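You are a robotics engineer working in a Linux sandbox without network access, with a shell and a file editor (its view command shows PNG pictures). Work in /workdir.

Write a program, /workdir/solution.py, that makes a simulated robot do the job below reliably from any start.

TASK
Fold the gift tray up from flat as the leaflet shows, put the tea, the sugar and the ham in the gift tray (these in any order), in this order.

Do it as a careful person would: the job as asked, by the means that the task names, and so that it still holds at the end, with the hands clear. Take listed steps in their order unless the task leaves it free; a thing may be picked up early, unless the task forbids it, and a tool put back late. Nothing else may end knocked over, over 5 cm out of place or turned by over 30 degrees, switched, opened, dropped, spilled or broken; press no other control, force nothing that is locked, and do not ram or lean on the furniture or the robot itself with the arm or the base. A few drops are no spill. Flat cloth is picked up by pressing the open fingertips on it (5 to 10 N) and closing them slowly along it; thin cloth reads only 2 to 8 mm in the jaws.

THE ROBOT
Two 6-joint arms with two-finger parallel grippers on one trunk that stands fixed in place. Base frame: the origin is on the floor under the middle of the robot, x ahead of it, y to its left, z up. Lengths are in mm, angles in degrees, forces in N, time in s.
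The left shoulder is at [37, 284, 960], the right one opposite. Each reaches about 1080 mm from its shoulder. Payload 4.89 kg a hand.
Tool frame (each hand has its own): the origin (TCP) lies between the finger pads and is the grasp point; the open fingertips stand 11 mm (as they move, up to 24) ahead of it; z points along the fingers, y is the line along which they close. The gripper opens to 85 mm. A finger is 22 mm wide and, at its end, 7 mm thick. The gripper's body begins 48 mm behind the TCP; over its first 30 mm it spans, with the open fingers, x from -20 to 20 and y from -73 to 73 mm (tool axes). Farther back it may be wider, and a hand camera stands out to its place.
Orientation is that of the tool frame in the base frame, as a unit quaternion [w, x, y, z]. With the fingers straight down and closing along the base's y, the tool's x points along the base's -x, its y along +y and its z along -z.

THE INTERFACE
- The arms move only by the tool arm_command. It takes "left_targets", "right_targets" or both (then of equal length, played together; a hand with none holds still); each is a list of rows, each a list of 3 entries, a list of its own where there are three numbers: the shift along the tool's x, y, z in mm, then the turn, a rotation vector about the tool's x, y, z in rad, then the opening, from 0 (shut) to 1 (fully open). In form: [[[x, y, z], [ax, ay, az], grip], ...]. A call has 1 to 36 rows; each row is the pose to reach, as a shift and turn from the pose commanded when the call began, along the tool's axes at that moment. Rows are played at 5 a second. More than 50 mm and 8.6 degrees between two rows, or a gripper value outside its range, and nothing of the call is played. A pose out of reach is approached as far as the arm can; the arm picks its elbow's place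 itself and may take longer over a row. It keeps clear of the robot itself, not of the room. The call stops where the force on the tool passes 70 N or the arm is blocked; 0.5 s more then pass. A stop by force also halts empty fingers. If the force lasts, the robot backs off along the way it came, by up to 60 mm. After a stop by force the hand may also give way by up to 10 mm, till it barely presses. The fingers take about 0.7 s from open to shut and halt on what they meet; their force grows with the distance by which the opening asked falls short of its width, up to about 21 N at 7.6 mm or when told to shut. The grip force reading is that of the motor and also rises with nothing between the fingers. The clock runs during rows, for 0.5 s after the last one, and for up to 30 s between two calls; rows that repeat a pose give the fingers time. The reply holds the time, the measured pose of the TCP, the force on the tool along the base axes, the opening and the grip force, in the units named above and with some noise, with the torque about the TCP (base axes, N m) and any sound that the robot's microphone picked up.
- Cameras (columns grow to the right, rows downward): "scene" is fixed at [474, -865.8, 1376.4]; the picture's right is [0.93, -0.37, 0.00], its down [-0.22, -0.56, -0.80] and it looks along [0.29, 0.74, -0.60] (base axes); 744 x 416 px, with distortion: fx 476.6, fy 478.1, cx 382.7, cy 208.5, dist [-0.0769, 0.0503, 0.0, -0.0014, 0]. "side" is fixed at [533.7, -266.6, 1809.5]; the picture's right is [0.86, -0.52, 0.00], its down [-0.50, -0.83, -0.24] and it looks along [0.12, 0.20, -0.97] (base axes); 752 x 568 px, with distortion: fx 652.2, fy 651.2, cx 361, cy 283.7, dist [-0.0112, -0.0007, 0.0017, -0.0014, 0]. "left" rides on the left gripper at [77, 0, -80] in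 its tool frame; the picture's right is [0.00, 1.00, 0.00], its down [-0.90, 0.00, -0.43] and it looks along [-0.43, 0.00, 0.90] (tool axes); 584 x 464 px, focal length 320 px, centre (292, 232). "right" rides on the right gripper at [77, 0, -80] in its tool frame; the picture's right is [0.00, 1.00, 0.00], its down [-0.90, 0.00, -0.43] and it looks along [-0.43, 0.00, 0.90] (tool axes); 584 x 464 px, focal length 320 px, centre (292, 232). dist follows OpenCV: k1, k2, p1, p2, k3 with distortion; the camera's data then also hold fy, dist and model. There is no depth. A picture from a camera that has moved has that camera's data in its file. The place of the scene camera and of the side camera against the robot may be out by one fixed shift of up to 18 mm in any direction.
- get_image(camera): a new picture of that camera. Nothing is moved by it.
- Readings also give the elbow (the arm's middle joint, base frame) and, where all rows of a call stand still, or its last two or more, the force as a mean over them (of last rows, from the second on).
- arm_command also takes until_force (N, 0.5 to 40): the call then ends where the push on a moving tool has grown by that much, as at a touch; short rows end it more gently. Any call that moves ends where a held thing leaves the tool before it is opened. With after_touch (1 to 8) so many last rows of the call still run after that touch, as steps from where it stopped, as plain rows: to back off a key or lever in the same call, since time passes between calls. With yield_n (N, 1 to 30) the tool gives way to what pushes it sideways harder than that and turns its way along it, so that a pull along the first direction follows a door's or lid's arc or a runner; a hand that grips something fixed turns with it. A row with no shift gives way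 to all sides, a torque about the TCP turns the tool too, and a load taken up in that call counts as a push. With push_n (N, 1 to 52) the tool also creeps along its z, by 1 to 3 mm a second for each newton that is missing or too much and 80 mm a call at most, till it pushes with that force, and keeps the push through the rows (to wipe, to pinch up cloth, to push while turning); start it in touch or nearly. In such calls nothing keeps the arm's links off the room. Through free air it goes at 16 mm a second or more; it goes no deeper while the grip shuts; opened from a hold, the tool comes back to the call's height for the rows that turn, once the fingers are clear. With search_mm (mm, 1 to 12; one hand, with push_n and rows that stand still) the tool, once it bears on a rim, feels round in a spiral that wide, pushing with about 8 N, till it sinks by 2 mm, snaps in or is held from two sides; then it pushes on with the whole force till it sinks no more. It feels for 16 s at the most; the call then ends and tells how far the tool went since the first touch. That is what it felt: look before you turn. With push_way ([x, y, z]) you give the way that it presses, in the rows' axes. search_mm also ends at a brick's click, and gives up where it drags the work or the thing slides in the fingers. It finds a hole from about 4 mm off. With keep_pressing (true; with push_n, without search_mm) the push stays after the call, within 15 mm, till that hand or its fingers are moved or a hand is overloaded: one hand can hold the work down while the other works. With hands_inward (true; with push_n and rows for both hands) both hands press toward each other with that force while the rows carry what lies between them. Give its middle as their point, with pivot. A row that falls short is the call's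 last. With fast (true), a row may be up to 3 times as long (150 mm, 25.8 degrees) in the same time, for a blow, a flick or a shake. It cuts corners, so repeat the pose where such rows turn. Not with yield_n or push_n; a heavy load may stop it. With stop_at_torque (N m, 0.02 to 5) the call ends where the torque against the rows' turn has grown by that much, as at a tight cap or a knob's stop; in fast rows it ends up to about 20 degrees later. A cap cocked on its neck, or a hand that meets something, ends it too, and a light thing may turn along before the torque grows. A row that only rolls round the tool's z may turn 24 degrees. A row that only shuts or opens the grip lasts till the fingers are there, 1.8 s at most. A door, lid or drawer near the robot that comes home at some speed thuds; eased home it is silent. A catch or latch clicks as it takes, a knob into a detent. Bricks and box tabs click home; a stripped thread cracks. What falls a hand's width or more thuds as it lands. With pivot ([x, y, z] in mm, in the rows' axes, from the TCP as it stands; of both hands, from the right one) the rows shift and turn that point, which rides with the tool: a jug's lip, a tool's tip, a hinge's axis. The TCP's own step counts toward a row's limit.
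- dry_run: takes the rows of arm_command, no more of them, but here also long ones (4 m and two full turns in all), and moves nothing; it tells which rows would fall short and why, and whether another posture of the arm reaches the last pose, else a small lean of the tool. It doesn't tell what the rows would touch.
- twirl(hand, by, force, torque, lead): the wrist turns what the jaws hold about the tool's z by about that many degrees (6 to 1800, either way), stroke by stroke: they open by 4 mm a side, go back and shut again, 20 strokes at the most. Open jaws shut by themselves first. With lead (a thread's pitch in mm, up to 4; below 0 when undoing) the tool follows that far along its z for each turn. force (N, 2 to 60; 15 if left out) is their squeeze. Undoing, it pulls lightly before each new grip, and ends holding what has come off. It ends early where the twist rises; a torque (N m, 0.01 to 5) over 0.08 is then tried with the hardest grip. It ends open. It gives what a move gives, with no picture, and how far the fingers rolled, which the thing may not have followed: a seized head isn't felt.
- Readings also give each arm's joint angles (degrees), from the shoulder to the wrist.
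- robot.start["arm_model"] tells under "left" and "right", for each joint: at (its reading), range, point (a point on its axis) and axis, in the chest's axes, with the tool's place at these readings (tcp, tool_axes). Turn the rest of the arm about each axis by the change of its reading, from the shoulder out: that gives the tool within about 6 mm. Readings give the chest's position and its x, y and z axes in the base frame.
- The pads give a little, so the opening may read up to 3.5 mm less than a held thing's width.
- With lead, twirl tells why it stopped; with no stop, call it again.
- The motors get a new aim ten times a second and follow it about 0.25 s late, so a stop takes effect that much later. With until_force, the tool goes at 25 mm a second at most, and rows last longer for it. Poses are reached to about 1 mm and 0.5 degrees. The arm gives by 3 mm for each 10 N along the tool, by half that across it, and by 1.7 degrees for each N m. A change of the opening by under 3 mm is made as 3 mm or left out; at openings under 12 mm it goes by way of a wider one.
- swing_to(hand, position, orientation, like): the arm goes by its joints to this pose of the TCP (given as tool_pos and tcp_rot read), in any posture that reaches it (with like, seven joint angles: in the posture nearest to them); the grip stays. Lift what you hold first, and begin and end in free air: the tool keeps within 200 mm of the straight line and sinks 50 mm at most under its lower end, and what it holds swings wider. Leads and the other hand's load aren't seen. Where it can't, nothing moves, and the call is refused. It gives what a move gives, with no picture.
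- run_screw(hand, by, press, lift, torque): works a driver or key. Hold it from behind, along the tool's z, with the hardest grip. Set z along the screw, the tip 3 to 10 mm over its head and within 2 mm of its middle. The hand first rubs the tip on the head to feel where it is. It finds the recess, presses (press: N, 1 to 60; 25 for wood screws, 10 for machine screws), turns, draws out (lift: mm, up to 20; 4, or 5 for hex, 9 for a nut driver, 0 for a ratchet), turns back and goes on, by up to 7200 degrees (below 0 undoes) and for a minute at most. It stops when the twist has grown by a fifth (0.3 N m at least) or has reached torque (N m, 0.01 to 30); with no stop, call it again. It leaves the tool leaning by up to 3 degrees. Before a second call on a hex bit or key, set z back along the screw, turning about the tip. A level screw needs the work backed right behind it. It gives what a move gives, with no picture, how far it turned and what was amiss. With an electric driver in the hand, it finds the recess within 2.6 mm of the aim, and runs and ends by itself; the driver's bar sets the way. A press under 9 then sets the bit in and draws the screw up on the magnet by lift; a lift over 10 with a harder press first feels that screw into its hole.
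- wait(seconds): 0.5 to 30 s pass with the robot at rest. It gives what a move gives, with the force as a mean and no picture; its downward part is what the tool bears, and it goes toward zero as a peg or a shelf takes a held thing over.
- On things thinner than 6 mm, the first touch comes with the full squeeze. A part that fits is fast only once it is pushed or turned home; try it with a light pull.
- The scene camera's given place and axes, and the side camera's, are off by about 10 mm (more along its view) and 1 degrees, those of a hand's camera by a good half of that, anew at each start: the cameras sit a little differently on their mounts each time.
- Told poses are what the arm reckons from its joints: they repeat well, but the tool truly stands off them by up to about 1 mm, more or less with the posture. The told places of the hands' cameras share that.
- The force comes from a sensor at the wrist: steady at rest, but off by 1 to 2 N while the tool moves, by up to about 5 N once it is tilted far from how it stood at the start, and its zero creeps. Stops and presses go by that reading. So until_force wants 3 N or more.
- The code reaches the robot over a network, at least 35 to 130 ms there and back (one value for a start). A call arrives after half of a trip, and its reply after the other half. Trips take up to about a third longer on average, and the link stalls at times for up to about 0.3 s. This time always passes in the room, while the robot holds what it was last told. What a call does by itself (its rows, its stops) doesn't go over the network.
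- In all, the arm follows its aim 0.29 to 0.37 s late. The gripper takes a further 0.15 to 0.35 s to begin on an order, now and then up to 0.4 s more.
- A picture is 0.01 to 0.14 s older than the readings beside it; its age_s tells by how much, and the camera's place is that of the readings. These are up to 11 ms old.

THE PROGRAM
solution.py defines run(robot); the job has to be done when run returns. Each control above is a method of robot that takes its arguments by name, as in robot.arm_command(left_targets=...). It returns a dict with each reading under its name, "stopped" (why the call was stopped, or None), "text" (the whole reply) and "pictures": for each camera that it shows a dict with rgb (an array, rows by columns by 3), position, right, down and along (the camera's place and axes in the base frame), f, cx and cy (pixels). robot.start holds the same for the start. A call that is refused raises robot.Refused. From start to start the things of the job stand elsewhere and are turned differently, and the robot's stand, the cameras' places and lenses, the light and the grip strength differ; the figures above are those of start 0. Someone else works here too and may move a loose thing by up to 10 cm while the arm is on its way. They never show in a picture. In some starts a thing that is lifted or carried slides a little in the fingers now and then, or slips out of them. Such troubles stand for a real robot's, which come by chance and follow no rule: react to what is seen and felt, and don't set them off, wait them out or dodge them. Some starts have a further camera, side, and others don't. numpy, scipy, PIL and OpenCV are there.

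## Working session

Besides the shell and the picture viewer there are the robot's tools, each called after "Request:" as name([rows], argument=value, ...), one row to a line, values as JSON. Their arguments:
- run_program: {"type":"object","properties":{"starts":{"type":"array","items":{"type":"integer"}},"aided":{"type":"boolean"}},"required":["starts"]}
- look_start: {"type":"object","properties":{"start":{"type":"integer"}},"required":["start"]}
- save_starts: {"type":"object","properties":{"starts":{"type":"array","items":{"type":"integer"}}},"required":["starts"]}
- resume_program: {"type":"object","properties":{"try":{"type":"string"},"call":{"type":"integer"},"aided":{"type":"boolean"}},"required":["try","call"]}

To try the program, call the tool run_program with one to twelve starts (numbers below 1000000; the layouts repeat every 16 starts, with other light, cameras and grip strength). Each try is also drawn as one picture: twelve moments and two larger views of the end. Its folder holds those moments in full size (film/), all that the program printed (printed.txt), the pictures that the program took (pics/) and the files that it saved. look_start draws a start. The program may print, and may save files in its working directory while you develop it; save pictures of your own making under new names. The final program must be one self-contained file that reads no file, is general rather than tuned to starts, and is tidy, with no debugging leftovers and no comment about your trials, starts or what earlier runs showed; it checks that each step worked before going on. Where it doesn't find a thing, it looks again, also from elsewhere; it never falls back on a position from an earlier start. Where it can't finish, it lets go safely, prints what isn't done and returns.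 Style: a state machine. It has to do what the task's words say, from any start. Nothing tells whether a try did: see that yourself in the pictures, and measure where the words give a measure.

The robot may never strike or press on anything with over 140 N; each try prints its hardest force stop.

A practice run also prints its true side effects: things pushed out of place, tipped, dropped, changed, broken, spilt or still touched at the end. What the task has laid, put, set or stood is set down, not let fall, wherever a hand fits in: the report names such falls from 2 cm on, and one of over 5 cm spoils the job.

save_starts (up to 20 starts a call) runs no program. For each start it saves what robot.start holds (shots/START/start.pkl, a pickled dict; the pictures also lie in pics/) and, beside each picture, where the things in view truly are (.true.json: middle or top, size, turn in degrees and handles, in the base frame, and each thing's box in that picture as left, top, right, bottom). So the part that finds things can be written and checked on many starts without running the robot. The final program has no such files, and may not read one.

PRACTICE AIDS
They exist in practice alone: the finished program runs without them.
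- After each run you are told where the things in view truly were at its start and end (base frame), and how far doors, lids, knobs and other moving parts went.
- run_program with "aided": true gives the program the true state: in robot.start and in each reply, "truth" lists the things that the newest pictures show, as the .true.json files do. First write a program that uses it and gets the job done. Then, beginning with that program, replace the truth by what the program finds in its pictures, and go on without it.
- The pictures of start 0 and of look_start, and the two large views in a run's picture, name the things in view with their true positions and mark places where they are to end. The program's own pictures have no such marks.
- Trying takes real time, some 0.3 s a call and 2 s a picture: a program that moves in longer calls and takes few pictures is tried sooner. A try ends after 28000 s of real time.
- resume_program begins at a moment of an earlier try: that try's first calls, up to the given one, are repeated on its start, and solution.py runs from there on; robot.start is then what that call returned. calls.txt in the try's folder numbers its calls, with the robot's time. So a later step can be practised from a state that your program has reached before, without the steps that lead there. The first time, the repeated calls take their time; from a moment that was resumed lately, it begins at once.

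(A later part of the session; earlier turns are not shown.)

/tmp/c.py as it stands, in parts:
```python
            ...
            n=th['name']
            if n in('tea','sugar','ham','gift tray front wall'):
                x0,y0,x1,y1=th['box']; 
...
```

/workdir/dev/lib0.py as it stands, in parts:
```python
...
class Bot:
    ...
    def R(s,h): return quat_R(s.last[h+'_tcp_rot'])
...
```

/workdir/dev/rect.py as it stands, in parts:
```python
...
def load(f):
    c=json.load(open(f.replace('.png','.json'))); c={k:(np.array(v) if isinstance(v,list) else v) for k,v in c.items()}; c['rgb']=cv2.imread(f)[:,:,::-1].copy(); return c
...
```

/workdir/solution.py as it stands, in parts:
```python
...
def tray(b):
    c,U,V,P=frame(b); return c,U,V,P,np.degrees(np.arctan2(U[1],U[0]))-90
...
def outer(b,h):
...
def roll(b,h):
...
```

View /workdir/v/m.png

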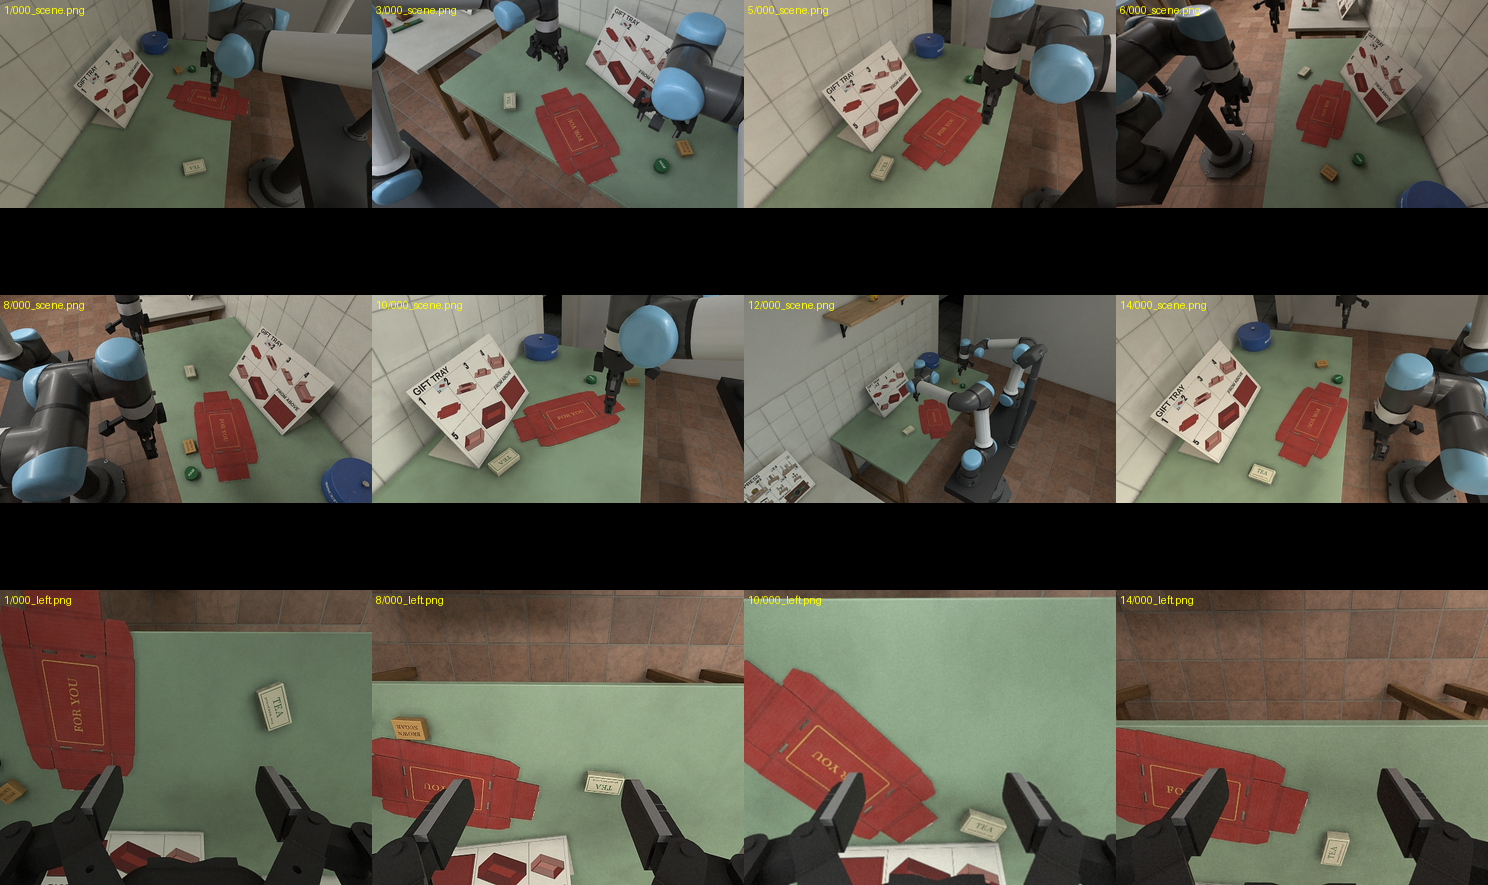

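```bash
cd /workdir; sed -i "s/if n in('tea','sugar','ham','gift tray front wall'):/if n in('tea','sugar','ham','gift tray front wall') and 'box' in th:/" /tmp/c.py; python3 /tmp/c.py; python3 - <<'EOF'
import pickle,numpy as np
from scipy.spatial.transform import Rotation as Rot
np.set_printoptions(precision=2,suppress=True,linewidth=200)
for s in range(16):
    st=pickle.load(open(f'shots/{s}/start.pkl','rb')); o=[]
    for h in('left','right'):
        p=st['pictures'][h]; q=st[h+'_tcp_rot']; R=Rot.from_quat([*q[1:],q[0]]).as_matrix()
        o+=[R.T@(np.array(p['position'])-st[h+'_tool_pos']),R.T@p['along'],p['f'],p['rgb'].shape[:2],'dist' in p]
    print(s,*o, st['pictures']['scene'].get('model'))
EOF
```

```text
dict_keys(['position', 'right', 'down', 'along', 'f', 'cx', 'cy', 'fy', 'dist', 'model', 'age_s', 'rgb']) dict_keys(['position', 'right', 'down', 'along', 'f', 'cx', 'cy', 'age_s', 'rgb'])
table 64
[[-0.16 -0.15 -0.11 -0.07 -0.03]
 [-0.32 -0.27 -0.22 -0.19 -0.15]
 [ 4.47  4.56  4.75  4.97  5.32]]
frac 64
[[0.08 0.22 0.37 0.58 0.65]
 [0.08 0.22 0.37 0.58 0.65]
 [0.08 0.22 0.37 0.58 0.65]]
tea 47
[[0.04 0.13 0.15 0.17 0.17]
 [0.   0.01 0.03 0.04 0.05]
 [0.04 0.12 0.27 0.39 0.55]]
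sugar 47
[[ 0.39  0.4   0.41  0.42  0.43]
 [-0.36 -0.34 -0.32 -0.3  -0.26]
 [-0.54 -0.39 -0.25 -0.06  0.06]]
ham 47
[[-0.64 -0.51 -0.41 -0.26 -0.08]
 [-0.31 -0.27 -0.22 -0.15 -0.08]
 [-0.63 -0.51 -0.4  -0.27 -0.18]]
gift tray front wall 51
[[ 0.22  0.98  0.99  1.01  1.02]
 [ 0.05  0.07  0.08  0.09  0.1 ]
 [-1.24 -0.92 -0.77 -0.7  -0.64]]
0 [ 76.    0.4 -79.7] [-0.43 -0.    0.9 ] 319.9 (464, 584) False [ 76.1  -0.4 -80.2] [-0.43  0.    0.9 ] 319.9 (464, 584) False radial
1 [ 75.46   0.9  -79.05] [-0.43 -0.    0.9 ] 319.9 (464, 584) False [ 76.14   0.15 -80.35] [-0.43  0.    0.9 ] 319.9 (464, 584) False radial
2 [ 76.4   1.1 -79.8] [-0.43  0.    0.9 ] 319.9 (464, 584) False [ 76.6   0.6 -80.1] [-0.43  0.    0.9 ] 319.9 (464, 584) False radial
3 [ 77.5  -1.2 -79.9] [-0.43 -0.    0.9 ] 319.9 (464, 584) False [ 77.36   0.   -79.85] [-0.43 -0.    0.9 ] 319.9 (464, 584) False radial
4 [ 78.2   0.2 -79.7] [-0.43 -0.    0.9 ] 319.9 (464, 584) False [ 77.2   0.4 -80.1] [-0.43 -0.    0.9 ] 319.9 (464, 584) False radial
5 [ 75.76   0.35 -79.95] [-0.43  0.    0.9 ] 319.9 (464, 584) False [ 76.6   0.  -80.2] [-0.43  0.    0.9 ] 319.9 (464, 584) False radial
6 [ 76.6  -1.  -79.6] [-0.43  0.    0.9 ] 319.9 (464, 584) False [ 76.94  -0.55 -79.85] [-0.43  0.    0.9 ] 319.9 (464, 584) False radial
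7 [ 76.66   1.1  -79.65] [-0.43 -0.    0.9 ] 319.9 (464, 584) False [ 76.4    0.25 -80.  ] [-0.43  0.    0.9 ] 319.9 (464, 584) False radial
8 [ 76.8   1.4 -79.9] [-0.43 -0.    0.9 ] 319.9 (464, 584) False [ 76.4   0.7 -80. ] [-0.43 -0.    0.9 ] 319.9 (464, 584) False radial
9 [ 78.    1.  -79.8] [-0.43 -0.    0.9 ] 319.9 (464, 584) False [ 76.7    0.45 -80.2 ] [-0.43 -0.    0.9 ] 319.9 (464, 584) False radial
10 [ 77.9   0.  -80. ] [-0.43  0.    0.9 ] 319.9 (464, 584) False [ 77.6   0.3 -80. ] [-0.43  0.    0.9 ] 319.9 (464, 584) False radial
11 [ 75.8    0.26 -79.9 ] [-0.43 -0.    0.9 ] 319.9 (464, 584) False [ 76.24   0.4  -80.25] [-0.43 -0.    0.9 ] 319.9 (464, 584) False radial
12 [ 76.8   -0.85 -79.9 ] [-0.43 -0.    0.9 ] 319.9 (464, 584) False [ 77.26  -0.4  -80.25] [-0.43  0.    0.9 ] 319.9 (464, 584) False radial
13 [ 79.5   -0.66 -78.9 ] [-0.43  0.    0.9 ] 319.9 (464, 584) False [ 77.2   -0.31 -80.2 ] [-0.43  0.    0.9 ] 319.9 (464, 584) False radial
14 [ 78.6   0.7 -79.2] [-0.43 -0.    0.9 ] 319.9 (464, 584) False [ 77.1    0.46 -80.  ] [-0.43  0.    0.9 ] 319.9 (464, 584) False radial
15 [ 77.22  -1.29 -80.27] [-0.43 -0.    0.9 ] 319.9 (464, 584) False [ 77.3   -0.55 -80.1 ] [-0.43 -0.    0.9 ] 319.9 (464, 584) False radial
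```

```bash
mkdir -p /workdir/dev/p && cd /workdir/dev/p && cat > a_head.py <<'EOF'
"""Fold a gift tray from its flat blank, then put the tea, the sugar and the ham in it.

The blank is slid to the table's front edge, so that a finger can get under its flaps.
One hand holds the base down while the other folds: long walls, ears, outer end walls,
and last the inner end walls, whose tabs are pressed into their slots.  After every step
a hand camera measures the tray, and what it shows chooses the next state.

Lengths are in mm, angles in degrees, forces in N.
"""
from collections import Counter, namedtuple

import cv2
import numpy as np
from scipy.optimize import least_squares
from scipy.spatial.transform import Rotation

X, Y, Z = np.eye(3)
HANDS = ("left", "right")
SIDE = {"left": 1, "right": -1}
HAND = {1: "left", -1: "right"}
OTHER = {"left": "right", "right": "left"}

# The robot.
SHOULDER = {"left": np.array([37.0, 284.0, 960.0]), "right": np.array([37.0, -284.0, 960.0])}
FULL_OPENING = 85.0
FINGER_HALF_WIDTH = 11.0
CAMERA_OFFSET = np.array([77.0, 0.0, -80.0])
ROWS_PER_CALL = 36

# The blank, in its own frame: u runs along it, v across it, both from its middle.
CARD = 3.0
BASE_U, BASE_V = 108.0, 66.5
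GOLD_U, GOLD_V = 86.3, 53.0
WALL, WALL_TOP, INNER_WALL = 55.0, 7.0, 54.0
EAR_U = 105.0
EAR_OUTLINE = np.array([(0, 2), (62.5, 2), (62.5, 36.5), (38, 50.5), (0, 52.5)])
BLANK_OUTLINE = np.array([(227, 62), (168, 120), (-168, 120), (-227, 62),
                          (-227, -62), (-168, -120), (168, -120), (227, -62)], float)
FRONT, BACK = 1, -1

# The goods: size (length, width, height), tint against the table top, the side that the
# jaws span, and the place (u, v) in the tray.
Kind = namedtuple("Kind", "size tint spread span place")
GOODS = {
    "tea": Kind((88, 50, 21), (0.15, 0.02), (0.075, 0.07), 50, (46, 0)),
    "ham": Kind((52, 52, 23), (-0.60, -0.25), (0.38, 0.30), 52, (-46, 27)),
    "sugar": Kind((60, 44, 21), (0.42, -0.33), (0.14, 0.17), 60, (-39, -29)),
}


class Setback(Exception):
    """A step didn't go as planned; the job looks again and tries anew."""


# ------------------------------------------------------------------------------- geometry

Pose = namedtuple("Pose", "position axes opening")


def cos(angle):
    return np.cos(np.radians(angle))


def sin(angle):
    return np.sin(np.radians(angle))


def heading(angle):
    return np.array([cos(angle), sin(angle), 0.0])


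def bearing(vector):
    return np.degrees(np.arctan2(vector[1], vector[0]))


def wrap(angle, period=360.0):
    return (angle + period / 2) % period - period / 2


def spin(axis, angle):
    return Rotation.from_rotvec(np.radians(angle) * axis / np.linalg.norm(axis)).as_matrix()


def upright(yaw):
    """Tool axes with the fingers straight down; at yaw 0 the camera is on the robot's side."""
    return spin(Z, yaw) @ np.diag([-1.0, 1.0, -1.0])


def leaning(yaw, toward, angle):
    """Upright tool axes, with the wrist then tipped toward a level direction."""
    return spin(np.cross(Z, toward), angle) @ upright(yaw)


def tip_reach(opening):
    """How far the fingertips stand ahead of the TCP."""
    return np.interp(opening, [0, 20, 40, 60, 75, 85], [23.7, 23.7, 22.2, 18.7, 14.6, 10.8])


def tips_at(point, axes, opening=0.0):
    """The pose that has the middle of the fingertips at a point."""
    return Pose(point - tip_reach(opening) * axes[:, 2], axes, opening)


def nail_at(point, axes):
    """The pose that has the shut fingertips' edge, the one away from the camera, at a point."""
    return tips_at(point + FINGER_HALF_WIDTH * axes[:, 0], axes)


def raised(pose, by):
    return pose._replace(position=pose.position + by * Z)


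class Frame:
    """A level frame on the table top; at yaw 0, u points to the left and v to the robot."""

    def __init__(self, origin, yaw):
        self.origin = np.array(origin, float)
        self.yaw = yaw
        self.U, self.V = heading(yaw + 90), heading(yaw + 180)

    def at(self, u, v, z=0.0):
        return self.origin + np.multiply.outer(u, self.U) + np.multiply.outer(v, self.V) + z * Z

    def local(self, points):
        offset = np.asarray(points) - self.origin
        return offset @ self.U, offset @ self.V

    def toward(self, goal, share, turn):
        return Frame(self.origin + share * (goal - self.origin), self.yaw + share * turn)

    def near(self, other, distance, angle):
        return (np.linalg.norm((self.origin - other.origin)[:2]) < distance
                and abs(wrap(self.yaw - other.yaw, 180)) < angle)


EOF
cat > b_arms.py <<'EOF'
# --------------------------------------------------------------------------------- motion

class Arms:
    """Plays paths of poses on one arm or both, and keeps the latest readings."""

    def __init__(self, robot):
        self.robot = robot
        self.reply = robot.start
        self.clicks = 0
        self.aim = {hand: self.measured(hand, min(self.width(hand), FULL_OPENING)) for hand in HANDS}

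    def position(self, hand):
        return np.array(self.reply[hand + "_tool_pos"], float)

    def axes(self, hand):
        w, x, y, z = self.reply[hand + "_tcp_rot"]
        return Rotation.from_quat([x, y, z, w]).as_matrix()

    def force(self, hand):
        return np.array(self.reply[hand + "_ft_force"], float)

    def width(self, hand):
        return float(self.reply[hand + "_width"])

    def measured(self, hand, opening):
        return Pose(self.position(hand), self.axes(hand), opening)

    def tips(self, hand):
        return self.position(hand) + tip_reach(self.width(hand)) * self.axes(hand)[:, 2]

    def take_aim_from_readings(self, hand):
        self.aim[hand] = self.measured(hand, self.aim[hand].opening)

    def subdivide(self, paths, step, turn):
        """Cuts the hands' paths into equally many rows of at most that step and turn."""
        rows = {hand: [] for hand in paths}
        last = {hand: self.aim[hand] for hand in paths}
        for k in range(max(map(len, paths.values()))):
            goal = {hand: path[min(k, len(path) - 1)] for hand, path in paths.items()}
            shift = {hand: goal[hand].position - last[hand].position for hand in paths}
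            twist = {hand: Rotation.from_matrix(last[hand].axes.T @ goal[hand].axes).as_rotvec()
                     for hand in paths}
            need = max(max(np.linalg.norm(shift[hand]) / step, np.degrees(np.linalg.norm(twist[hand])) / turn)
                       for hand in paths)
            count = max(1, int(np.ceil(need - 1e-6)))
            for hand in paths:
                for share in np.arange(1, count + 1) / count:
                    axes = last[hand].axes @ Rotation.from_rotvec(share * twist[hand]).as_matrix()
                    rows[hand].append(Pose(last[hand].position + share * shift[hand], axes, goal[hand].opening))
            last = goal
        return rows

    def targets(self, hand, poses):
        position, axes, _ = self.aim[hand]
        return [[(axes.T @ (pose.position - position)).tolist(),
                 Rotation.from_matrix(axes.T @ pose.axes).as_rotvec().tolist(),
                 float(np.clip(pose.opening / FULL_OPENING, 0, 1))] for pose in poses]

    def play(self, paths, step=40.0, turn=8.0, **options):
        """Plays the paths; returns whether a touch that was asked for ended them."""
        rows = self.subdivide(paths, step, turn)
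        done, count = 0, max(map(len, rows.values()))
        while done < count:
            batch = {hand: rows[hand][done:done + ROWS_PER_CALL] for hand in paths}
            targets = {hand + "_targets": self.targets(hand, batch[hand]) for hand in paths}
            self.reply = self.robot.arm_command(**targets, **options)
            self.clicks += sum(line.count("click") for line in self.reply["text"].splitlines()
                               if line.startswith("heard"))
            stopped = self.reply["stopped"]
            for hand in paths:
                self.aim[hand] = batch[hand][-1]
                if stopped or "push_n" in options:
                    self.take_aim_from_readings(hand)
            if not stopped:
                done += ROWS_PER_CALL
            elif "until_force" in options and "as much as was asked" in stopped:
                return True
            elif "held thing left" in stopped and all(self.aim[hand].opening < 1 for hand in paths):
                done += max(1, int(next(word for word in stopped.split() if word.isdigit())) - 1)
            else:
                raise Setback(stopped)
        return False

    def go(self, hand, path, **options):
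        return self.play({hand: path}, **options)

    def fly(self, paths, step=40.0):
        """Plays paths that end in free air, and makes sure that the hands get there."""
        self.play(paths, step)
        for _ in range(3):
            astray = [hand for hand in paths if self.miss(hand, paths[hand][-1]) > 1.5]
            if not astray:
                return
            for hand in astray:
                self.take_aim_from_readings(hand)
            self.play({hand: paths[hand][-1:] for hand in astray}, step)
        if any(self.miss(hand, paths[hand][-1]) > 4 for hand in paths):
            for hand in paths:
                self.take_aim_from_readings(hand)
            raise Setback("a pose is out of reach")

    def miss(self, hand, pose):
        twist = Rotation.from_matrix(self.axes(hand).T @ pose.axes).magnitude()
        return max(np.linalg.norm(self.position(hand) - pose.position), 1.5 * np.degrees(twist))

    def set_opening(self, hand, opening):
        self.go(hand, [self.aim[hand]._replace(opening=opening)] * 2)

    def touch(self, hand, pose, force=4.0):
        """Moves slowly toward a pose; returns whether something was met on the way."""
        return self.go(hand, [pose], step=2.0, until_force=force)

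    def press(self, hand, force, rows=4):
        """Presses straight down, and keeps pressing till that hand moves again."""
        self.go(hand, [self.aim[hand]] * rows, push_n=force, keep_pressing=True,
                push_way=(self.aim[hand].axes.T @ -Z).tolist())

    def wait(self, seconds):
        self.reply = self.robot.wait(seconds=seconds)


EOF
cat > c_eyes.py <<'EOF'
# ---------------------------------------------------------------------------------- sight

class Picture:
    """A hand camera's picture.

    Its colours are kept as tints: log red/green and log blue/green, less those of the
    table top, which takes out the light and the camera's cast.  The mount is the
    camera's error (shift and rotation vector in its own axes), found by calibration.
    """

    def __init__(self, data, mount):
        self.told_position = np.array(data["position"], float)
        self.told_axes = np.column_stack([data["right"], data["down"], data["along"]])
        self.focal, self.centre = data["f"], np.array([data["cx"], data["cy"]], float)
        self.set_mount(mount)
        log = np.log(cv2.GaussianBlur(np.asarray(data["rgb"], np.float32), (0, 0), 0.7) + 4)
        tint = np.dstack([log[..., 0] - log[..., 1], log[..., 2] - log[..., 1], log[..., 1]])
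        green = (tint[..., 0] < -0.02) & (tint[..., 0] > -0.35) & (tint[..., 1] < -0.1)
        if green.mean() < 0.01:
            raise Setback("the table isn't in view")
        self.tint = tint - np.median(tint[green], axis=0)

    def set_mount(self, mount):
        self.position = self.told_position + self.told_axes @ mount[:3]
        self.axes = self.told_axes @ Rotation.from_rotvec(np.radians(mount[3:])).as_matrix()

    def project(self, points):
        seen = (points - self.position) @ self.axes
        return self.centre + self.focal * seen[..., :2] / np.maximum(seen[..., 2:], 1.0)

    def on_plane(self, pixels, height):
        rays = np.column_stack([(pixels - self.centre) / self.focal, np.ones(len(pixels))]) @ self.axes.T
        return self.position + rays * (height - self.position[2]) / rays[:, 2:]

    def sample(self, points):
        """The tints at a two-dimensional array of points; NaN outside the picture."""
        pixels = self.project(points).astype(np.float32)
        return cv2.remap(self.tint, pixels[..., 0], pixels[..., 1], cv2.INTER_LINEAR,
                         borderValue=(np.nan,) * 3)


class Grid:
    """A square of a level plane; columns run along x and rows along y."""

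    def __init__(self, middle, half_size, cell):
        self.cell = cell
        self.corner = np.array(middle, float) - half_size * (X + Y)
        steps = np.arange(0, 2 * half_size, cell)
        self.points = self.corner + steps[None, :, None] * X + steps[:, None, None] * Y

    def point(self, column, row):
        return self.corner + self.cell * (column * X + row * Y)


def is_card(tint):
    return tint[..., 0] > 0.7


def is_table(tint):
    return (abs(tint[..., 0]) < 0.07) & (abs(tint[..., 1]) < 0.09)


def is_floor(tint):
    return (tint[..., 0] > 0.25) & (tint[..., 0] < 0.6) & (tint[..., 1] > -0.14)


def disc(radius):
    return cv2.getStructuringElement(cv2.MORPH_ELLIPSE, (2 * int(radius) + 1,) * 2)


def largest_patch(mask):
    _, labels, stats, _ = cv2.connectedComponentsWithStats(mask.astype(np.uint8))
    if len(stats) < 2:
        return np.zeros_like(mask, bool)
    return labels == 1 + np.argmax(stats[1:, cv2.CC_STAT_AREA])


def table_height(pictures):
    """The height at which the pictures agree best on where the card lies."""
    middle = np.mean([picture.position for picture in pictures], axis=0)

    def agreement(height):
        grid = Grid([middle[0] + 200, middle[1], height], 500, 5)
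        tints = [picture.sample(grid.points) for picture in pictures]
        card = sum(is_card(tint).astype(int) for tint in tints)
        table = sum(is_table(tint).astype(int) for tint in tints)
        agreed = np.sum(card * (card - 1) / 2)
        return agreed / (agreed + np.sum(card * table) + 100)

    height = max(np.arange(middle[2] - 700, middle[2] - 250, 5), key=agreement)
    return height if agreement(height) > 0.5 else None


def find_card(pictures, grid):
    """The middle of the biggest patch of red card, or None."""
    patch = largest_patch(np.any([is_card(picture.sample(grid.points)) for picture in pictures], axis=0))
    return grid.points[patch].mean(axis=0) if patch.sum() * grid.cell ** 2 > 15000 else None


def find_edge(pictures, grid):
    """A frame on the table's front edge, with v pointing off the table; or None."""
    points = []
    for picture in pictures:
        tint = picture.sample(grid.points)
        table = cv2.blur(is_table(tint).astype(np.float32), (9, 1))
        floor = cv2.blur(is_floor(tint).astype(np.float32), (9, 1))
        step = np.minimum(table[:, 12:], floor[:, :-12])
        for row in np.flatnonzero(step.max(axis=1) > 0.7):
            columns = np.flatnonzero(step[row] > 0.7)
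            points.append(grid.point(columns[columns < columns[0] + 12].mean() + 6, row))
    if len(points) * grid.cell < 100:
        return None
    x, y = np.array(points)[:, :2].T
    line = least_squares(lambda p: np.r_[p[0] + p[1] * y - x, 300 * p[1]], [np.median(x), 0.0],
                         loss="cauchy", f_scale=3.0).x
    return Frame([line[0], 0.0, grid.corner[2]], -np.degrees(np.arctan(line[1])))


def gold_line():
    """Points (u, v) along the gold border printed on the base, and its normal at each."""
    points, normals = [], []
    for sign in (1, -1):
        for u in np.linspace(-GOLD_U + 8, GOLD_U - 8, 32):
            points.append((u, sign * GOLD_V))
            normals.append((0, sign))
        for v in np.linspace(-GOLD_V + 8, GOLD_V - 8, 20):
            points.append((sign * GOLD_U, v))
            normals.append((sign, 0))
    return np.array(points), np.array(normals, float)


GOLD_POINTS, GOLD_NORMALS = gold_line()


def search_gold(picture, middle):
    """The rough frame of the gold border somewhere around a point of the table top."""
    grid = Grid(middle + CARD * Z, 260, 1.0)
    red = np.nan_to_num(picture.sample(grid.points)[..., 0])
    ground = cv2.morphologyEx(red, cv2.MORPH_CLOSE, disc(3))
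    lines = np.clip((ground - red - 0.08) / 0.15, 0, 1) * (ground > 0.75)
    lines = cv2.GaussianBlur(lines.astype(np.float32), (0, 0), 2.0)[::2, ::2]
    best = (-1.0, None)
    for yaw in range(-90, 90, 2):
        spots = np.round(Frame(0 * Z, yaw).at(*GOLD_POINTS.T)[:, :2] / 2).astype(int) + 52
        stencil = np.zeros((105, 105), np.float32)
        stencil[spots[:, 1], spots[:, 0]] = 1
        _, score, _, (column, row) = cv2.minMaxLoc(cv2.matchTemplate(lines, stencil, cv2.TM_CCORR))
        if score > best[0]:
            best = score, Frame(grid.point(2 * (column + 52), 2 * (row + 52)) - CARD * Z, yaw)
    return best[1]


def trace_gold(picture, frame, reach):
    """Which points of the border show within reach of where the frame has them, and their pixels."""
    across = np.arange(-reach - 3, reach + 3.1, 0.5)
    spots = GOLD_POINTS[:, None] + across[:, None] * GOLD_NORMALS[:, None]
    red = np.nan_to_num(picture.sample(frame.at(spots[..., 0], spots[..., 1], CARD))[..., 0])
    ground = np.minimum(red[:, :-12], red[:, 12:])
    dip = np.where(ground > 0.75, ground - red[:, 6:-6], 0)
    which = np.flatnonzero(dip.max(axis=1) > 0.12)
    peak = dip[which].argmax(axis=1)[:, None]
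    weight = np.clip(dip[which] - dip[which].max(axis=1, keepdims=True) / 2, 0, None)
    weight *= abs(np.arange(dip.shape[1]) - peak) <= 4
    offset = weight @ across[6:-6] / weight.sum(axis=1)
    found = GOLD_POINTS[which] + offset[:, None] * GOLD_NORMALS[which]
    return which, picture.project(frame.at(*found.T, CARD))


def gold_misfit(picture, frame, which, pixels):
    seen = np.column_stack(frame.local(picture.on_plane(pixels, frame.origin[2] + CARD)))
    return np.sum((seen - GOLD_POINTS[which]) * GOLD_NORMALS[which], axis=1)


def find_tray(picture, middle, tolerance=1.0):
    """The tray's frame, from the gold border on its base; None if that isn't seen."""
    frame = search_gold(picture, middle)
    for reach in (6, 4):
        which, pixels = trace_gold(picture, frame, reach)
        if len(which) < 30:
            return None

        def frame_of(p):
            return Frame([p[0], p[1], middle[2]], p[2])

        fit = least_squares(lambda p: gold_misfit(picture, frame_of(p), which, pixels),
                            [*frame.origin[:2], frame.yaw], loss="soft_l1", f_scale=tolerance / 2)
        frame = frame_of(fit.x)
    normals = GOLD_NORMALS[which][abs(fit.fun) < tolerance]
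    if len(normals) < 35 or np.count_nonzero(normals, axis=0).min() < 8:
        return None
    return Frame(frame.origin, wrap(frame.yaw, 180))


def calibrate(views, frame):
    """Fits both cameras' mounts and the blank's frame to (hand, picture, trace) views of it."""
    def unpack(p):
        return Frame(p[:3], p[3]), {"left": p[4:10], "right": p[10:16]}

    def misfits(p):
        blank, mounts = unpack(p)
        for hand, picture, trace in views:
            picture.set_mount(mounts[hand])
            yield gold_misfit(picture, blank, *trace)

    slack = np.tile([6.0, 6.0, 6.0, 0.6, 0.6, 0.6], 2)
    fit = least_squares(lambda p: np.concatenate([*misfits(p), p[4:] / slack]),
                        np.r_[frame.origin, frame.yaw, np.zeros(12)], loss="soft_l1", f_scale=0.7)
    worst = max(np.percentile(abs(misfit), 75) for misfit in misfits(fit.x))
    return (*unpack(fit.x), worst)


# An end's three hinges (outer wall, wall top, inner wall) in each of its states.
END_SHAPES = ([("flat", (0, 0, 0))]
              + [("flat" if a < 25 else "raised", (a, 2, 2)) for a in range(10, 80, 5)]
              + [("loose", (a, 45, 55)) for a in range(45, 76, 5)]
              + [("rolled", (90, 90, 90))])
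Folds = namedtuple("Folds", "walls ears ends")


def panels(frame, folds):
    """The corners of every panel of the tray."""
    yield frame.at(BASE_U * np.array([1, 1, -1, -1]), BASE_V * np.array([1, -1, -1, 1]), CARD / 2)
    for side, angle in folds.walls.items():
        up = side * cos(angle) * frame.V + sin(angle) * Z
        inward = cos(angle) * Z - side * sin(angle) * frame.V
        feet = {end: frame.at(end * EAR_U, side * BASE_V, CARD / 2) for end in (1, -1)}
        yield np.array([feet[1], feet[-1], feet[-1] + WALL * up, feet[1] + WALL * up])
        for end, foot in feet.items():
            along = end * cos(folds.ears[end, side]) * frame.U + sin(folds.ears[end, side]) * inward
            yield foot + EAR_OUTLINE @ np.array([along, up])
    for end, (_, hinges) in folds.ends.items():
        foot = frame.at(end * BASE_U, 0, CARD / 2)
        for angle, length, half in zip(np.cumsum(hinges), (WALL, WALL_TOP, INNER_WALL), (67.5, 65, 62)):
            head = foot + length * (end * cos(angle) * frame.U + sin(angle) * Z)
            yield np.array([foot, foot, head, head]) + half * np.outer([1, -1, -1, 1], frame.V)
            foot = head


def measure_folds(picture, frame):
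    """The hinge angles whose outline fits the red card in the picture best."""
    evidence = is_card(picture.tint).astype(np.float32) - (is_table(picture.tint) | is_floor(picture.tint))
    folds = Folds({FRONT: 45, BACK: 45}, {(end, side): 0 for end in (1, -1) for side in (FRONT, BACK)},
                  {end: END_SHAPES[0] for end in (1, -1)})

    def fit():
        outline = np.zeros(evidence.shape, np.uint8)
        for corners in panels(frame, folds):
            cv2.fillConvexPoly(outline, np.round(8 * picture.project(corners)).astype(np.int32), 1, shift=3)
        return float(np.sum(evidence, where=outline.astype(bool)))

    for _ in range(2):
        for part, choices in ((folds.walls, range(0, 111, 2)), (folds.ends, END_SHAPES),
                              (folds.ears, range(90, -61, -15))):
            for key in part:
                scores = []
                for part[key] in choices:
                    scores.append(fit())
                part[key] = choices[int(np.argmax(scores))]
    return folds


def find_good(picture, name, grid):
    """The frame of one of the goods (u along its length) and how well it fits, or None."""
    kind = GOODS[name]
    length, width, height = kind.size
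    tint = picture.sample(grid.points + height * Z)
    mask = np.all(abs(tint[..., :2] - kind.tint) < kind.spread, axis=-1).astype(np.uint8)
    mask = cv2.morphologyEx(mask, cv2.MORPH_OPEN, np.ones((2, 2), np.uint8), anchor=(0, 0))
    mask = cv2.morphologyEx(mask, cv2.MORPH_CLOSE, disc(max(1, 3 / grid.cell)))
    contours, _ = cv2.findContours(mask, cv2.RETR_EXTERNAL, cv2.CHAIN_APPROX_SIMPLE)
    cv2.drawContours(mask, contours, -1, 1, cv2.FILLED)
    mask = cv2.morphologyEx(mask, cv2.MORPH_OPEN, disc(6 / grid.cell))
    found = []
    for contour in cv2.findContours(mask, cv2.RETR_EXTERNAL, cv2.CHAIN_APPROX_SIMPLE)[0]:
        middle, sides, angle = cv2.minAreaRect(contour)
        for quarter in (0, 1):
            frame = Frame(grid.point(*middle), wrap(angle + 90 * quarter - 90, 180))
            seen = (np.roll(sides, quarter) + 1) * grid.cell
            camera = np.array(frame.local(picture.position))
            slant = height / (picture.position[2] - frame.origin[2])
            flank = np.clip(abs(camera) - seen / 2, 0, None) * slant
            misfit = np.abs(seen - flank - (length, width)).max()
            if misfit < 14:
                found.append((misfit, Frame(frame.at(*(-np.sign(camera) * flank / 2)), frame.yaw)))
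    return min(found, key=lambda item: item[0], default=None)


EOF
cat > t_gather.py <<'EOF'
import pickle
def run(robot):
    A=Arms(robot); out=[]
    def shot(h,tag):
        r=robot.get_image(camera=h); out.append((tag,h,r['pictures'][h],r.get('truth'))); return Picture(r['pictures'][h],np.zeros(6))
    pics=[]
    for x in (500,700):
        A.fly({h:[Pose(np.array([x,SIDE[h]*230-30.,1130]),upright(0),0)] for h in HANDS})
        pics+=[shot(h,'survey') for h in HANDS]
    z=table_height(pics); grid=Grid([750,0,z],700,3)
    c=find_card(pics,grid); e=find_edge(pics,grid)
    print('z',z,'card',c.round(),'edge',e.origin.round(),round(e.yaw,1))
    for h in HANDS:
        for yaw,H in ((-70,240),(0,330),(70,240),(0,200)):
            R=upright(yaw); cam=c+H*Z+R[:,0]*H*0.18
            A.fly({h:[Pose(cam-R@CAMERA_OFFSET,R,0)]}); shot(h,'cal')
        A.fly({h:[Pose(np.array([600,SIDE[h]*400,1000.]),upright(0),0)]})
    pickle.dump(out,open('g.pkl','wb'))
EOF
cat a_head.py b_arms.py c_eyes.py t_gather.py > /workdir/solution.py
```

```text
(no output)
```

Request:
run_program(starts=[10,12,8], aided=true)

```text
start 10: the program crashed; ended at 11 s after 10 calls; force stops 0; side effects: none; picture: runs/024_start10/film.png
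truly, at the start (base frame, mm): gift tray middle [795.0, -123.0, 741.0], turned -138.0 degrees; tea middle [931.0, 170.0, 750.0], turned 67.0 degrees; gift tray inside top [798.0, -126.0, 743.0], turned -138.0 degrees; sugar middle [576.0, -439.0, 750.0], turned -160.0 degrees; ham middle [767.0, -393.0, 751.0], turned -42.0 degrees; gift tray front wall middle [732.0, -53.0, 741.0], turned to 0.0 degrees (shut 90.0, open 0.0); gift tray left front ear middle [832.0, 36.0, 741.0], turned to 0.0 degrees (shut 90.0, open 0.0); gift tray right front ear middle [633.0, -144.0, 741.0], turned to 0.0 degrees (shut 90.0, open 0.0); gift tray right inner wall middle [649.0, -255.0, 741.0], turned to 0.0 degrees (shut 90.0, open 0.0); gift tray right back ear middle [757.0, -282.0, 741.0], turned to 0.0 degrees (shut 90.0, open 0.0); gift tray left outer wall middle [896.0, -31.0, 741.0], turned to 0.0 degrees (shut 90.0, open 0.0); gift tray right outer wall middle [694.0, -214.0, 741.0], turned to 0.0 degrees (shut 90.0, open 0.0); gift tray right wall top middle [671.0, -235.0, 741.0], turned to 0.0 degrees (shut 90.0, open 0.0); gift tray left wall top middle [919.0, -11.0, 741.0], turned to 0.0 degrees (shut 90.0, open 0.0); gift tray left inner wall middle [941.0, 10.0, 741.0], turned to 0.0 degrees (shut 90.0, open 0.0); gift tray back wall middle [858.0, -192.0, 741.0], turned to 0.0 degrees (shut 90.0, open 0.0)
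truly, at the end (base frame, mm): gift tray middle [795.0, -123.0, 741.0], turned -138.0 degrees; tea middle [931.0, 170.0, 750.0], turned 67.0 degrees; gift tray inside top [798.0, -126.0, 743.0], turned -138.0 degrees; sugar middle [576.0, -439.0, 750.0], turned -160.0 degrees; ham middle [767.0, -393.0, 751.0], turned -42.0 degrees; gift tray front wall middle [732.0, -53.0, 741.0], turned to 0.0 degrees (shut 90.0, open 0.0); gift tray back wall middle [858.0, -192.0, 741.0], turned to 0.0 degrees (shut 90.0, open 0.0); gift tray left outer wall middle [896.0, -31.0, 741.0], turned to 0.0 degrees (shut 90.0, open 0.0); gift tray right outer wall middle [694.0, -214.0, 741.0], turned to 0.0 degrees (shut 90.0, open 0.0); gift tray left front ear middle [832.0, 36.0, 741.0], turned to 0.0 degrees (shut 90.0, open 0.0); gift tray left wall top middle [919.0, -11.0, 741.0], turned to 0.0 degrees (shut 90.0, open 0.0); gift tray right front ear middle [633.0, -144.0, 741.0], turned to 0.0 degrees (shut 90.0, open 0.0); gift tray left back ear middle [957.0, -101.0, 741.0], turned to 0.0 degrees (shut 90.0, open 0.0); gift tray right wall top middle [671.0, -235.0, 741.0], turned to 0.0 degrees (shut 90.0, open 0.0); gift tray right back ear middle [757.0, -282.0, 741.0], turned to 0.0 degrees (shut 90.0, open 0.0); gift tray left inner wall middle [941.0, 10.0, 741.0], turned to 0.0 degrees (shut 90.0, open 0.0)
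truly, parts that move: gift tray front wall turns from 90 (shut) to 0 (open) degrees: 0 at the start, 0 to 0 on the way, 0 at the end; gift tray left front ear turns from 90 (shut) to 0 (open) degrees: 0 at the start, 0 to 0 on the way, 0 at the end; gift tray right front ear turns from 90 (shut) to 0 (open) degrees: 0 at the start, 0 to 0 on the way, 0 at the end; gift tray right inner wall turns from 90 (shut) to 0 (open) degrees: 0 at the start, 0 to 0 on the way, 0 at the end; gift tray right back ear turns from 90 (shut) to 0 (open) degrees: 0 at the start, 0 to 0 on the way, 0 at the end; gift tray left outer wall turns from 90 (shut) to 0 (open) degrees: 0 at the start, 0 to 0 on the way, 0 at the end; gift tray right outer wall turns from 90 (shut) to 0 (open) degrees: 0 at the start, 0 to 0 on the way, 0 at the end; gift tray right wall top turns from 90 (shut) to 0 (open) degrees: 0 at the start, 0 to 0 on the way, 0 at the end
z 739.75 card [ 797. -119.  740.] edge [507.   0. 740.] 0.2
Traceback (most recent call last):
  File "solution.py", line 559, in run
    A.fly({h:[Pose(cam-R@CAMERA_OFFSET,R,0)]}); shot(h,'cal')
    ~~~~~^^^^^^^^^^^^^^^^^^^^^^^^^^^^^^^^^^^^^
  File "solution.py", line 235, in fly
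    raise Setback("a pose is out of reach")
<run_path>.Setback: a pose is out of reach

start 12: the program ran to its end; ended at 32 s after 24 calls; force stops 0; side effects: none; picture: runs/024_start12/film.png
truly, at the start (base frame, mm): gift tray middle [563.0, 30.0, 741.0], turned 131.0 degrees; tea middle [655.0, 265.0, 750.0], turned -101.0 degrees; gift tray inside top [560.0, 28.0, 743.0], turned 131.0 degrees; sugar middle [641.0, -466.0, 750.0], turned 132.0 degrees; ham middle [546.0, -450.0, 751.0], turned 121.0 degrees; gift tray right front ear middle [545.0, 193.0, 741.0], turned to 0.0 degrees (shut 90.0, open 0.0); gift tray front wall middle [634.0, 92.0, 741.0], turned to 0.0 degrees (shut 90.0, open 0.0); gift tray right outer wall middle [474.0, 133.0, 741.0], turned to 0.0 degrees (shut 90.0, open 0.0); gift tray left back ear middle [581.0, -132.0, 741.0], turned to 0.0 degrees (shut 90.0, open 0.0); gift tray right wall top middle [454.0, 156.0, 741.0], turned to 0.0 degrees (shut 90.0, open 0.0); gift tray right inner wall middle [434.0, 179.0, 741.0], turned to 0.0 degrees (shut 90.0, open 0.0); gift tray left front ear middle [721.0, -11.0, 741.0], turned to 0.0 degrees (shut 90.0, open 0.0); gift tray right back ear middle [405.0, 71.0, 741.0], turned to 0.0 degrees (shut 90.0, open 0.0); gift tray back wall middle [492.0, -31.0, 741.0], turned to 0.0 degrees (shut 90.0, open 0.0); gift tray left inner wall middle [692.0, -119.0, 741.0], turned to 0.0 degrees (shut 90.0, open 0.0); gift tray left wall top middle [672.0, -96.0, 741.0], turned to 0.0 degrees (shut 90.0, open 0.0)
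truly, at the end (base frame, mm): gift tray middle [563.0, 30.0, 741.0], turned 131.0 degrees; tea middle [655.0, 265.0, 750.0], turned -101.0 degrees; gift tray inside top [560.0, 28.0, 743.0], turned 131.0 degrees; sugar middle [641.0, -466.0, 750.0], turned 132.0 degrees; ham middle [546.0, -450.0, 751.0], turned 121.0 degrees; gift tray right front ear middle [545.0, 193.0, 741.0], turned to 0.0 degrees (shut 90.0, open 0.0); gift tray left back ear middle [581.0, -132.0, 741.0], turned to 0.0 degrees (shut 90.0, open 0.0); gift tray right inner wall middle [434.0, 179.0, 741.0], turned to 0.0 degrees (shut 90.0, open 0.0); gift tray right wall top middle [454.0, 156.0, 741.0], turned to 0.0 degrees (shut 90.0, open 0.0); gift tray right outer wall middle [474.0, 133.0, 741.0], turned to 0.0 degrees (shut 90.0, open 0.0); gift tray left inner wall middle [692.0, -119.0, 741.0], turned to 0.0 degrees (shut 90.0, open 0.0); gift tray front wall middle [634.0, 92.0, 741.0], turned to 0.0 degrees (shut 90.0, open 0.0); gift tray left wall top middle [672.0, -96.0, 741.0], turned to 0.0 degrees (shut 90.0, open 0.0); gift tray left outer wall middle [652.0, -73.0, 741.0], turned to 0.0 degrees (shut 90.0, open 0.0)
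truly, parts that move: gift tray right front ear turns from 90 (shut) to 0 (open) degrees: 0 at the start, 0 to 0 on the way, 0 at the end; gift tray front wall turns from 90 (shut) to 0 (open) degrees: 0 at the start, 0 to 0 on the way, 0 at the end; gift tray right outer wall turns from 90 (shut) to 0 (open) degrees: 0 at the start, 0 to 0 on the way, 0 at the end; gift tray left back ear turns from 90 (shut) to 0 (open) degrees: 0 at the start, 0 to 0 on the way, 0 at the end; gift tray right wall top turns from 90 (shut) to 0 (open) degrees: 0 at the start, 0 to 0 on the way, 0 at the end; gift tray right inner wall turns from 90 (shut) to 0 (open) degrees: 0 at the start, 0 to 0 on the way, 0 at the end; gift tray left front ear turns from 90 (shut) to 0 (open) degrees: 0 at the start, 0 to 0 on the way, 0 at the end; gift tray right back ear turns from 90 (shut) to 0 (open) degrees: 0 at the start, 0 to 0 on the way, 0 at the end
z 734.875 card [560.  31. 735.] edge [404.   0. 735.] -0.3

start 8: the program crashed; ended at 10 s after 10 calls; force stops 0; side effects: none; picture: runs/024_start8/film.png
truly, at the start (base frame, mm): gift tray middle [822.0, -199.0, 741.0], turned -102.0 degrees; tea middle [793.0, 188.0, 750.0], turned -97.0 degrees; gift tray inside top [826.0, -200.0, 743.0], turned -102.0 degrees; sugar middle [651.0, -233.0, 750.0], turned -93.0 degrees; ham middle [623.0, -343.0, 751.0], turned 31.0 degrees; gift tray right front ear middle [703.0, -311.0, 741.0], turned to 0.0 degrees (shut 90.0, open 0.0); gift tray left front ear middle [760.0, -48.0, 741.0], turned to 0.0 degrees (shut 90.0, open 0.0); gift tray front wall middle [730.0, -179.0, 741.0], turned to 0.0 degrees (shut 90.0, open 0.0); gift tray right inner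 wall middle [780.0, -392.0, 741.0], turned to 0.0 degrees (shut 90.0, open 0.0); gift tray right wall top middle [787.0, -362.0, 741.0], turned to 0.0 degrees (shut 90.0, open 0.0); gift tray right outer wall middle [793.0, -332.0, 741.0], turned to 0.0 degrees (shut 90.0, open 0.0)
truly, at the end (base frame, mm): gift tray middle [822.0, -199.0, 741.0], turned -102.0 degrees; tea middle [793.0, 188.0, 750.0], turned -97.0 degrees; gift tray inside top [826.0, -200.0, 743.0], turned -102.0 degrees; sugar middle [651.0, -233.0, 750.0], turned -93.0 degrees; ham middle [623.0, -343.0, 751.0], turned 31.0 degrees; gift tray left front ear middle [760.0, -48.0, 741.0], turned to 0.0 degrees (shut 90.0, open 0.0); gift tray left outer wall middle [851.0, -66.0, 741.0], turned to 0.0 degrees (shut 90.0, open 0.0); gift tray left wall top middle [858.0, -36.0, 741.0], turned to 0.0 degrees (shut 90.0, open 0.0); gift tray front wall middle [730.0, -179.0, 741.0], turned to 0.0 degrees (shut 90.0, open 0.0); gift tray left inner wall middle [864.0, -6.0, 741.0], turned to 0.0 degrees (shut 90.0, open 0.0); gift tray left back ear middle [942.0, -87.0, 741.0], turned to 0.0 degrees (shut 90.0, open 0.0); gift tray back wall middle [914.0, -219.0, 741.0], turned to 0.0 degrees (shut 90.0, open 0.0); gift tray right front ear middle [703.0, -311.0, 741.0], turned to 0.0 degrees (shut 90.0, open 0.0); gift tray right outer wall middle [793.0, -332.0, 741.0], turned to 0.0 degrees (shut 90.0, open 0.0); leaflet middle [1115.0, -89.0, 873.0], turned -81.0 degrees; gift tray right wall top middle [787.0, -362.0, 741.0], turned to 0.0 degrees (shut 90.0, open 0.0)
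truly, parts that move: gift tray right front ear turns from 90 (shut) to 0 (open) degrees: 0 at the start, 0 to 0 on the way, 0 at the end; gift tray left front ear turns from 90 (shut) to 0 (open) degrees: 0 at the start, 0 to 0 on the way, 0 at the end; gift tray front wall turns from 90 (shut) to 0 (open) degrees: 0 at the start, 0 to 0 on the way, 0 at the end; gift tray right inner wall turns from 90 (shut) to 0 (open) degrees: 0 at the start, 0 to 0 on the way, 0 at the end; gift tray right wall top turns from 90 (shut) to 0 (open) degrees: 0 at the start, 0 to 0 on the way, 0 at the end; gift tray right outer wall turns from 90 (shut) to 0 (open) degrees: 0 at the start, 0 to 0 on the way, 0 at the end; gift tray right back ear turns from 90 (shut) to 0 (open) degrees: 0 at the start, 0 to 0 on the way, 0 at the end; gift tray back wall turns from 90 (shut) to 0 (open) degrees: 0 at the start, 0 to 0 on the way, 0 at the end
z 744.6500000000001 card [ 821. -196.  745.] edge [564.   0. 745.] 0.2
Traceback (most recent call last):
  File "solution.py", line 559, in run
    A.fly({h:[Pose(cam-R@CAMERA_OFFSET,R,0)]}); shot(h,'cal')
    ~~~~~^^^^^^^^^^^^^^^^^^^^^^^^^^^^^^^^^^^^^
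  File "solution.py", line 235, in fly
    raise Setback("a pose is out of reach")
<run_path>.Setback: a pose is out of reach
```

```bash
cd /workdir; python3 - <<'EOF'
import pickle,json
st=pickle.load(open('shots/7/start.pkl','rb'))
for h in ('left','right'):
    m=st['arm_model'][h]
    for k,v in m.items():
        if isinstance(v,list) and isinstance(v[0],dict):
            for j in v: print(h,j)
        else: print(h,k,v)
EOF
cat runs/024_start10/calls.txt
```

```text
left at [2.49, 6.32, 0.0, 107.55, 113.79, 89.99, 2.48]
left range [[-170.0, 170.0], [-95.0, 112.0], [0.0, 0.0], [2.0, 164.0], [-66.0, 273.0], [-170.0, 170.0], [-175.0, 175.0]]
left point [[60.0, 420.0, 0.0], [54.0, 282.1, 0.0], [54.0, 282.1, 0.0], [106.4, 411.0, 422.4], [464.5, 395.4, 263.8], [459.0, 268.5, 263.8], [558.8, 264.1, 163.7]]
left axis [[0.0, 0.0, -1.0], [0.0435, 0.9991, 0.0], [0.0, 0.0, 0.0], [0.0435, 0.9991, 0.0], [-0.0435, -0.9991, 0.0], [0.9991, -0.0435, -0.0013], [0.0013, 0.0001, 1.0]]
left slides [False, False, False, False, False, False, False]
left tcp [558.6, 264.1, 21.6]
left tool_axes [[-1.0, 0.0002, 0.0013], [0.0002, 1.0, -0.0001], [-0.0013, -0.0001, -1.0]]
right at [8.55, 1.07, 0.0, 106.16, 107.23, 89.96, 8.64]
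right range [[-170.0, 170.0], [-95.0, 112.0], [0.0, 0.0], [2.0, 164.0], [-66.0, 273.0], [-170.0, 170.0], [-175.0, 175.0]]
right point [[60.0, -420.0, 0.0], [39.5, -283.5, 0.0], [39.5, -283.5, 0.0], [66.8, -411.9, 424.9], [437.1, -356.3, 308.8], [418.2, -230.7, 308.8], [517.1, -215.7, 208.8]]
right axis [[0.0, 0.0, 1.0], [-0.1486, 0.9889, 0.0], [0.0, 0.0, 0.0], [-0.1486, 0.9889, 0.0], [0.1486, -0.9889, 0.0], [-0.9889, -0.1486, 0.0001], [-0.0002, 0.0006, -1.0]]
right slides [False, False, False, False, False, False, False]
right tcp [517.1, -215.7, 66.7]
right tool_axes [[-1.0, 0.0016, 0.0002], [0.0016, 1.0, 0.0006], [-0.0002, 0.0006, -1.0]]
1 2.3 s arm_command
2 2.4 s get_image
3 2.5 s get_image
4 4.2 s arm_command
5 4.3 s get_image
6 4.4 s get_image
7 8.0 s arm_command
8 8.9 s arm_command
9 9.8 s arm_command
10 10.7 s arm_command
```

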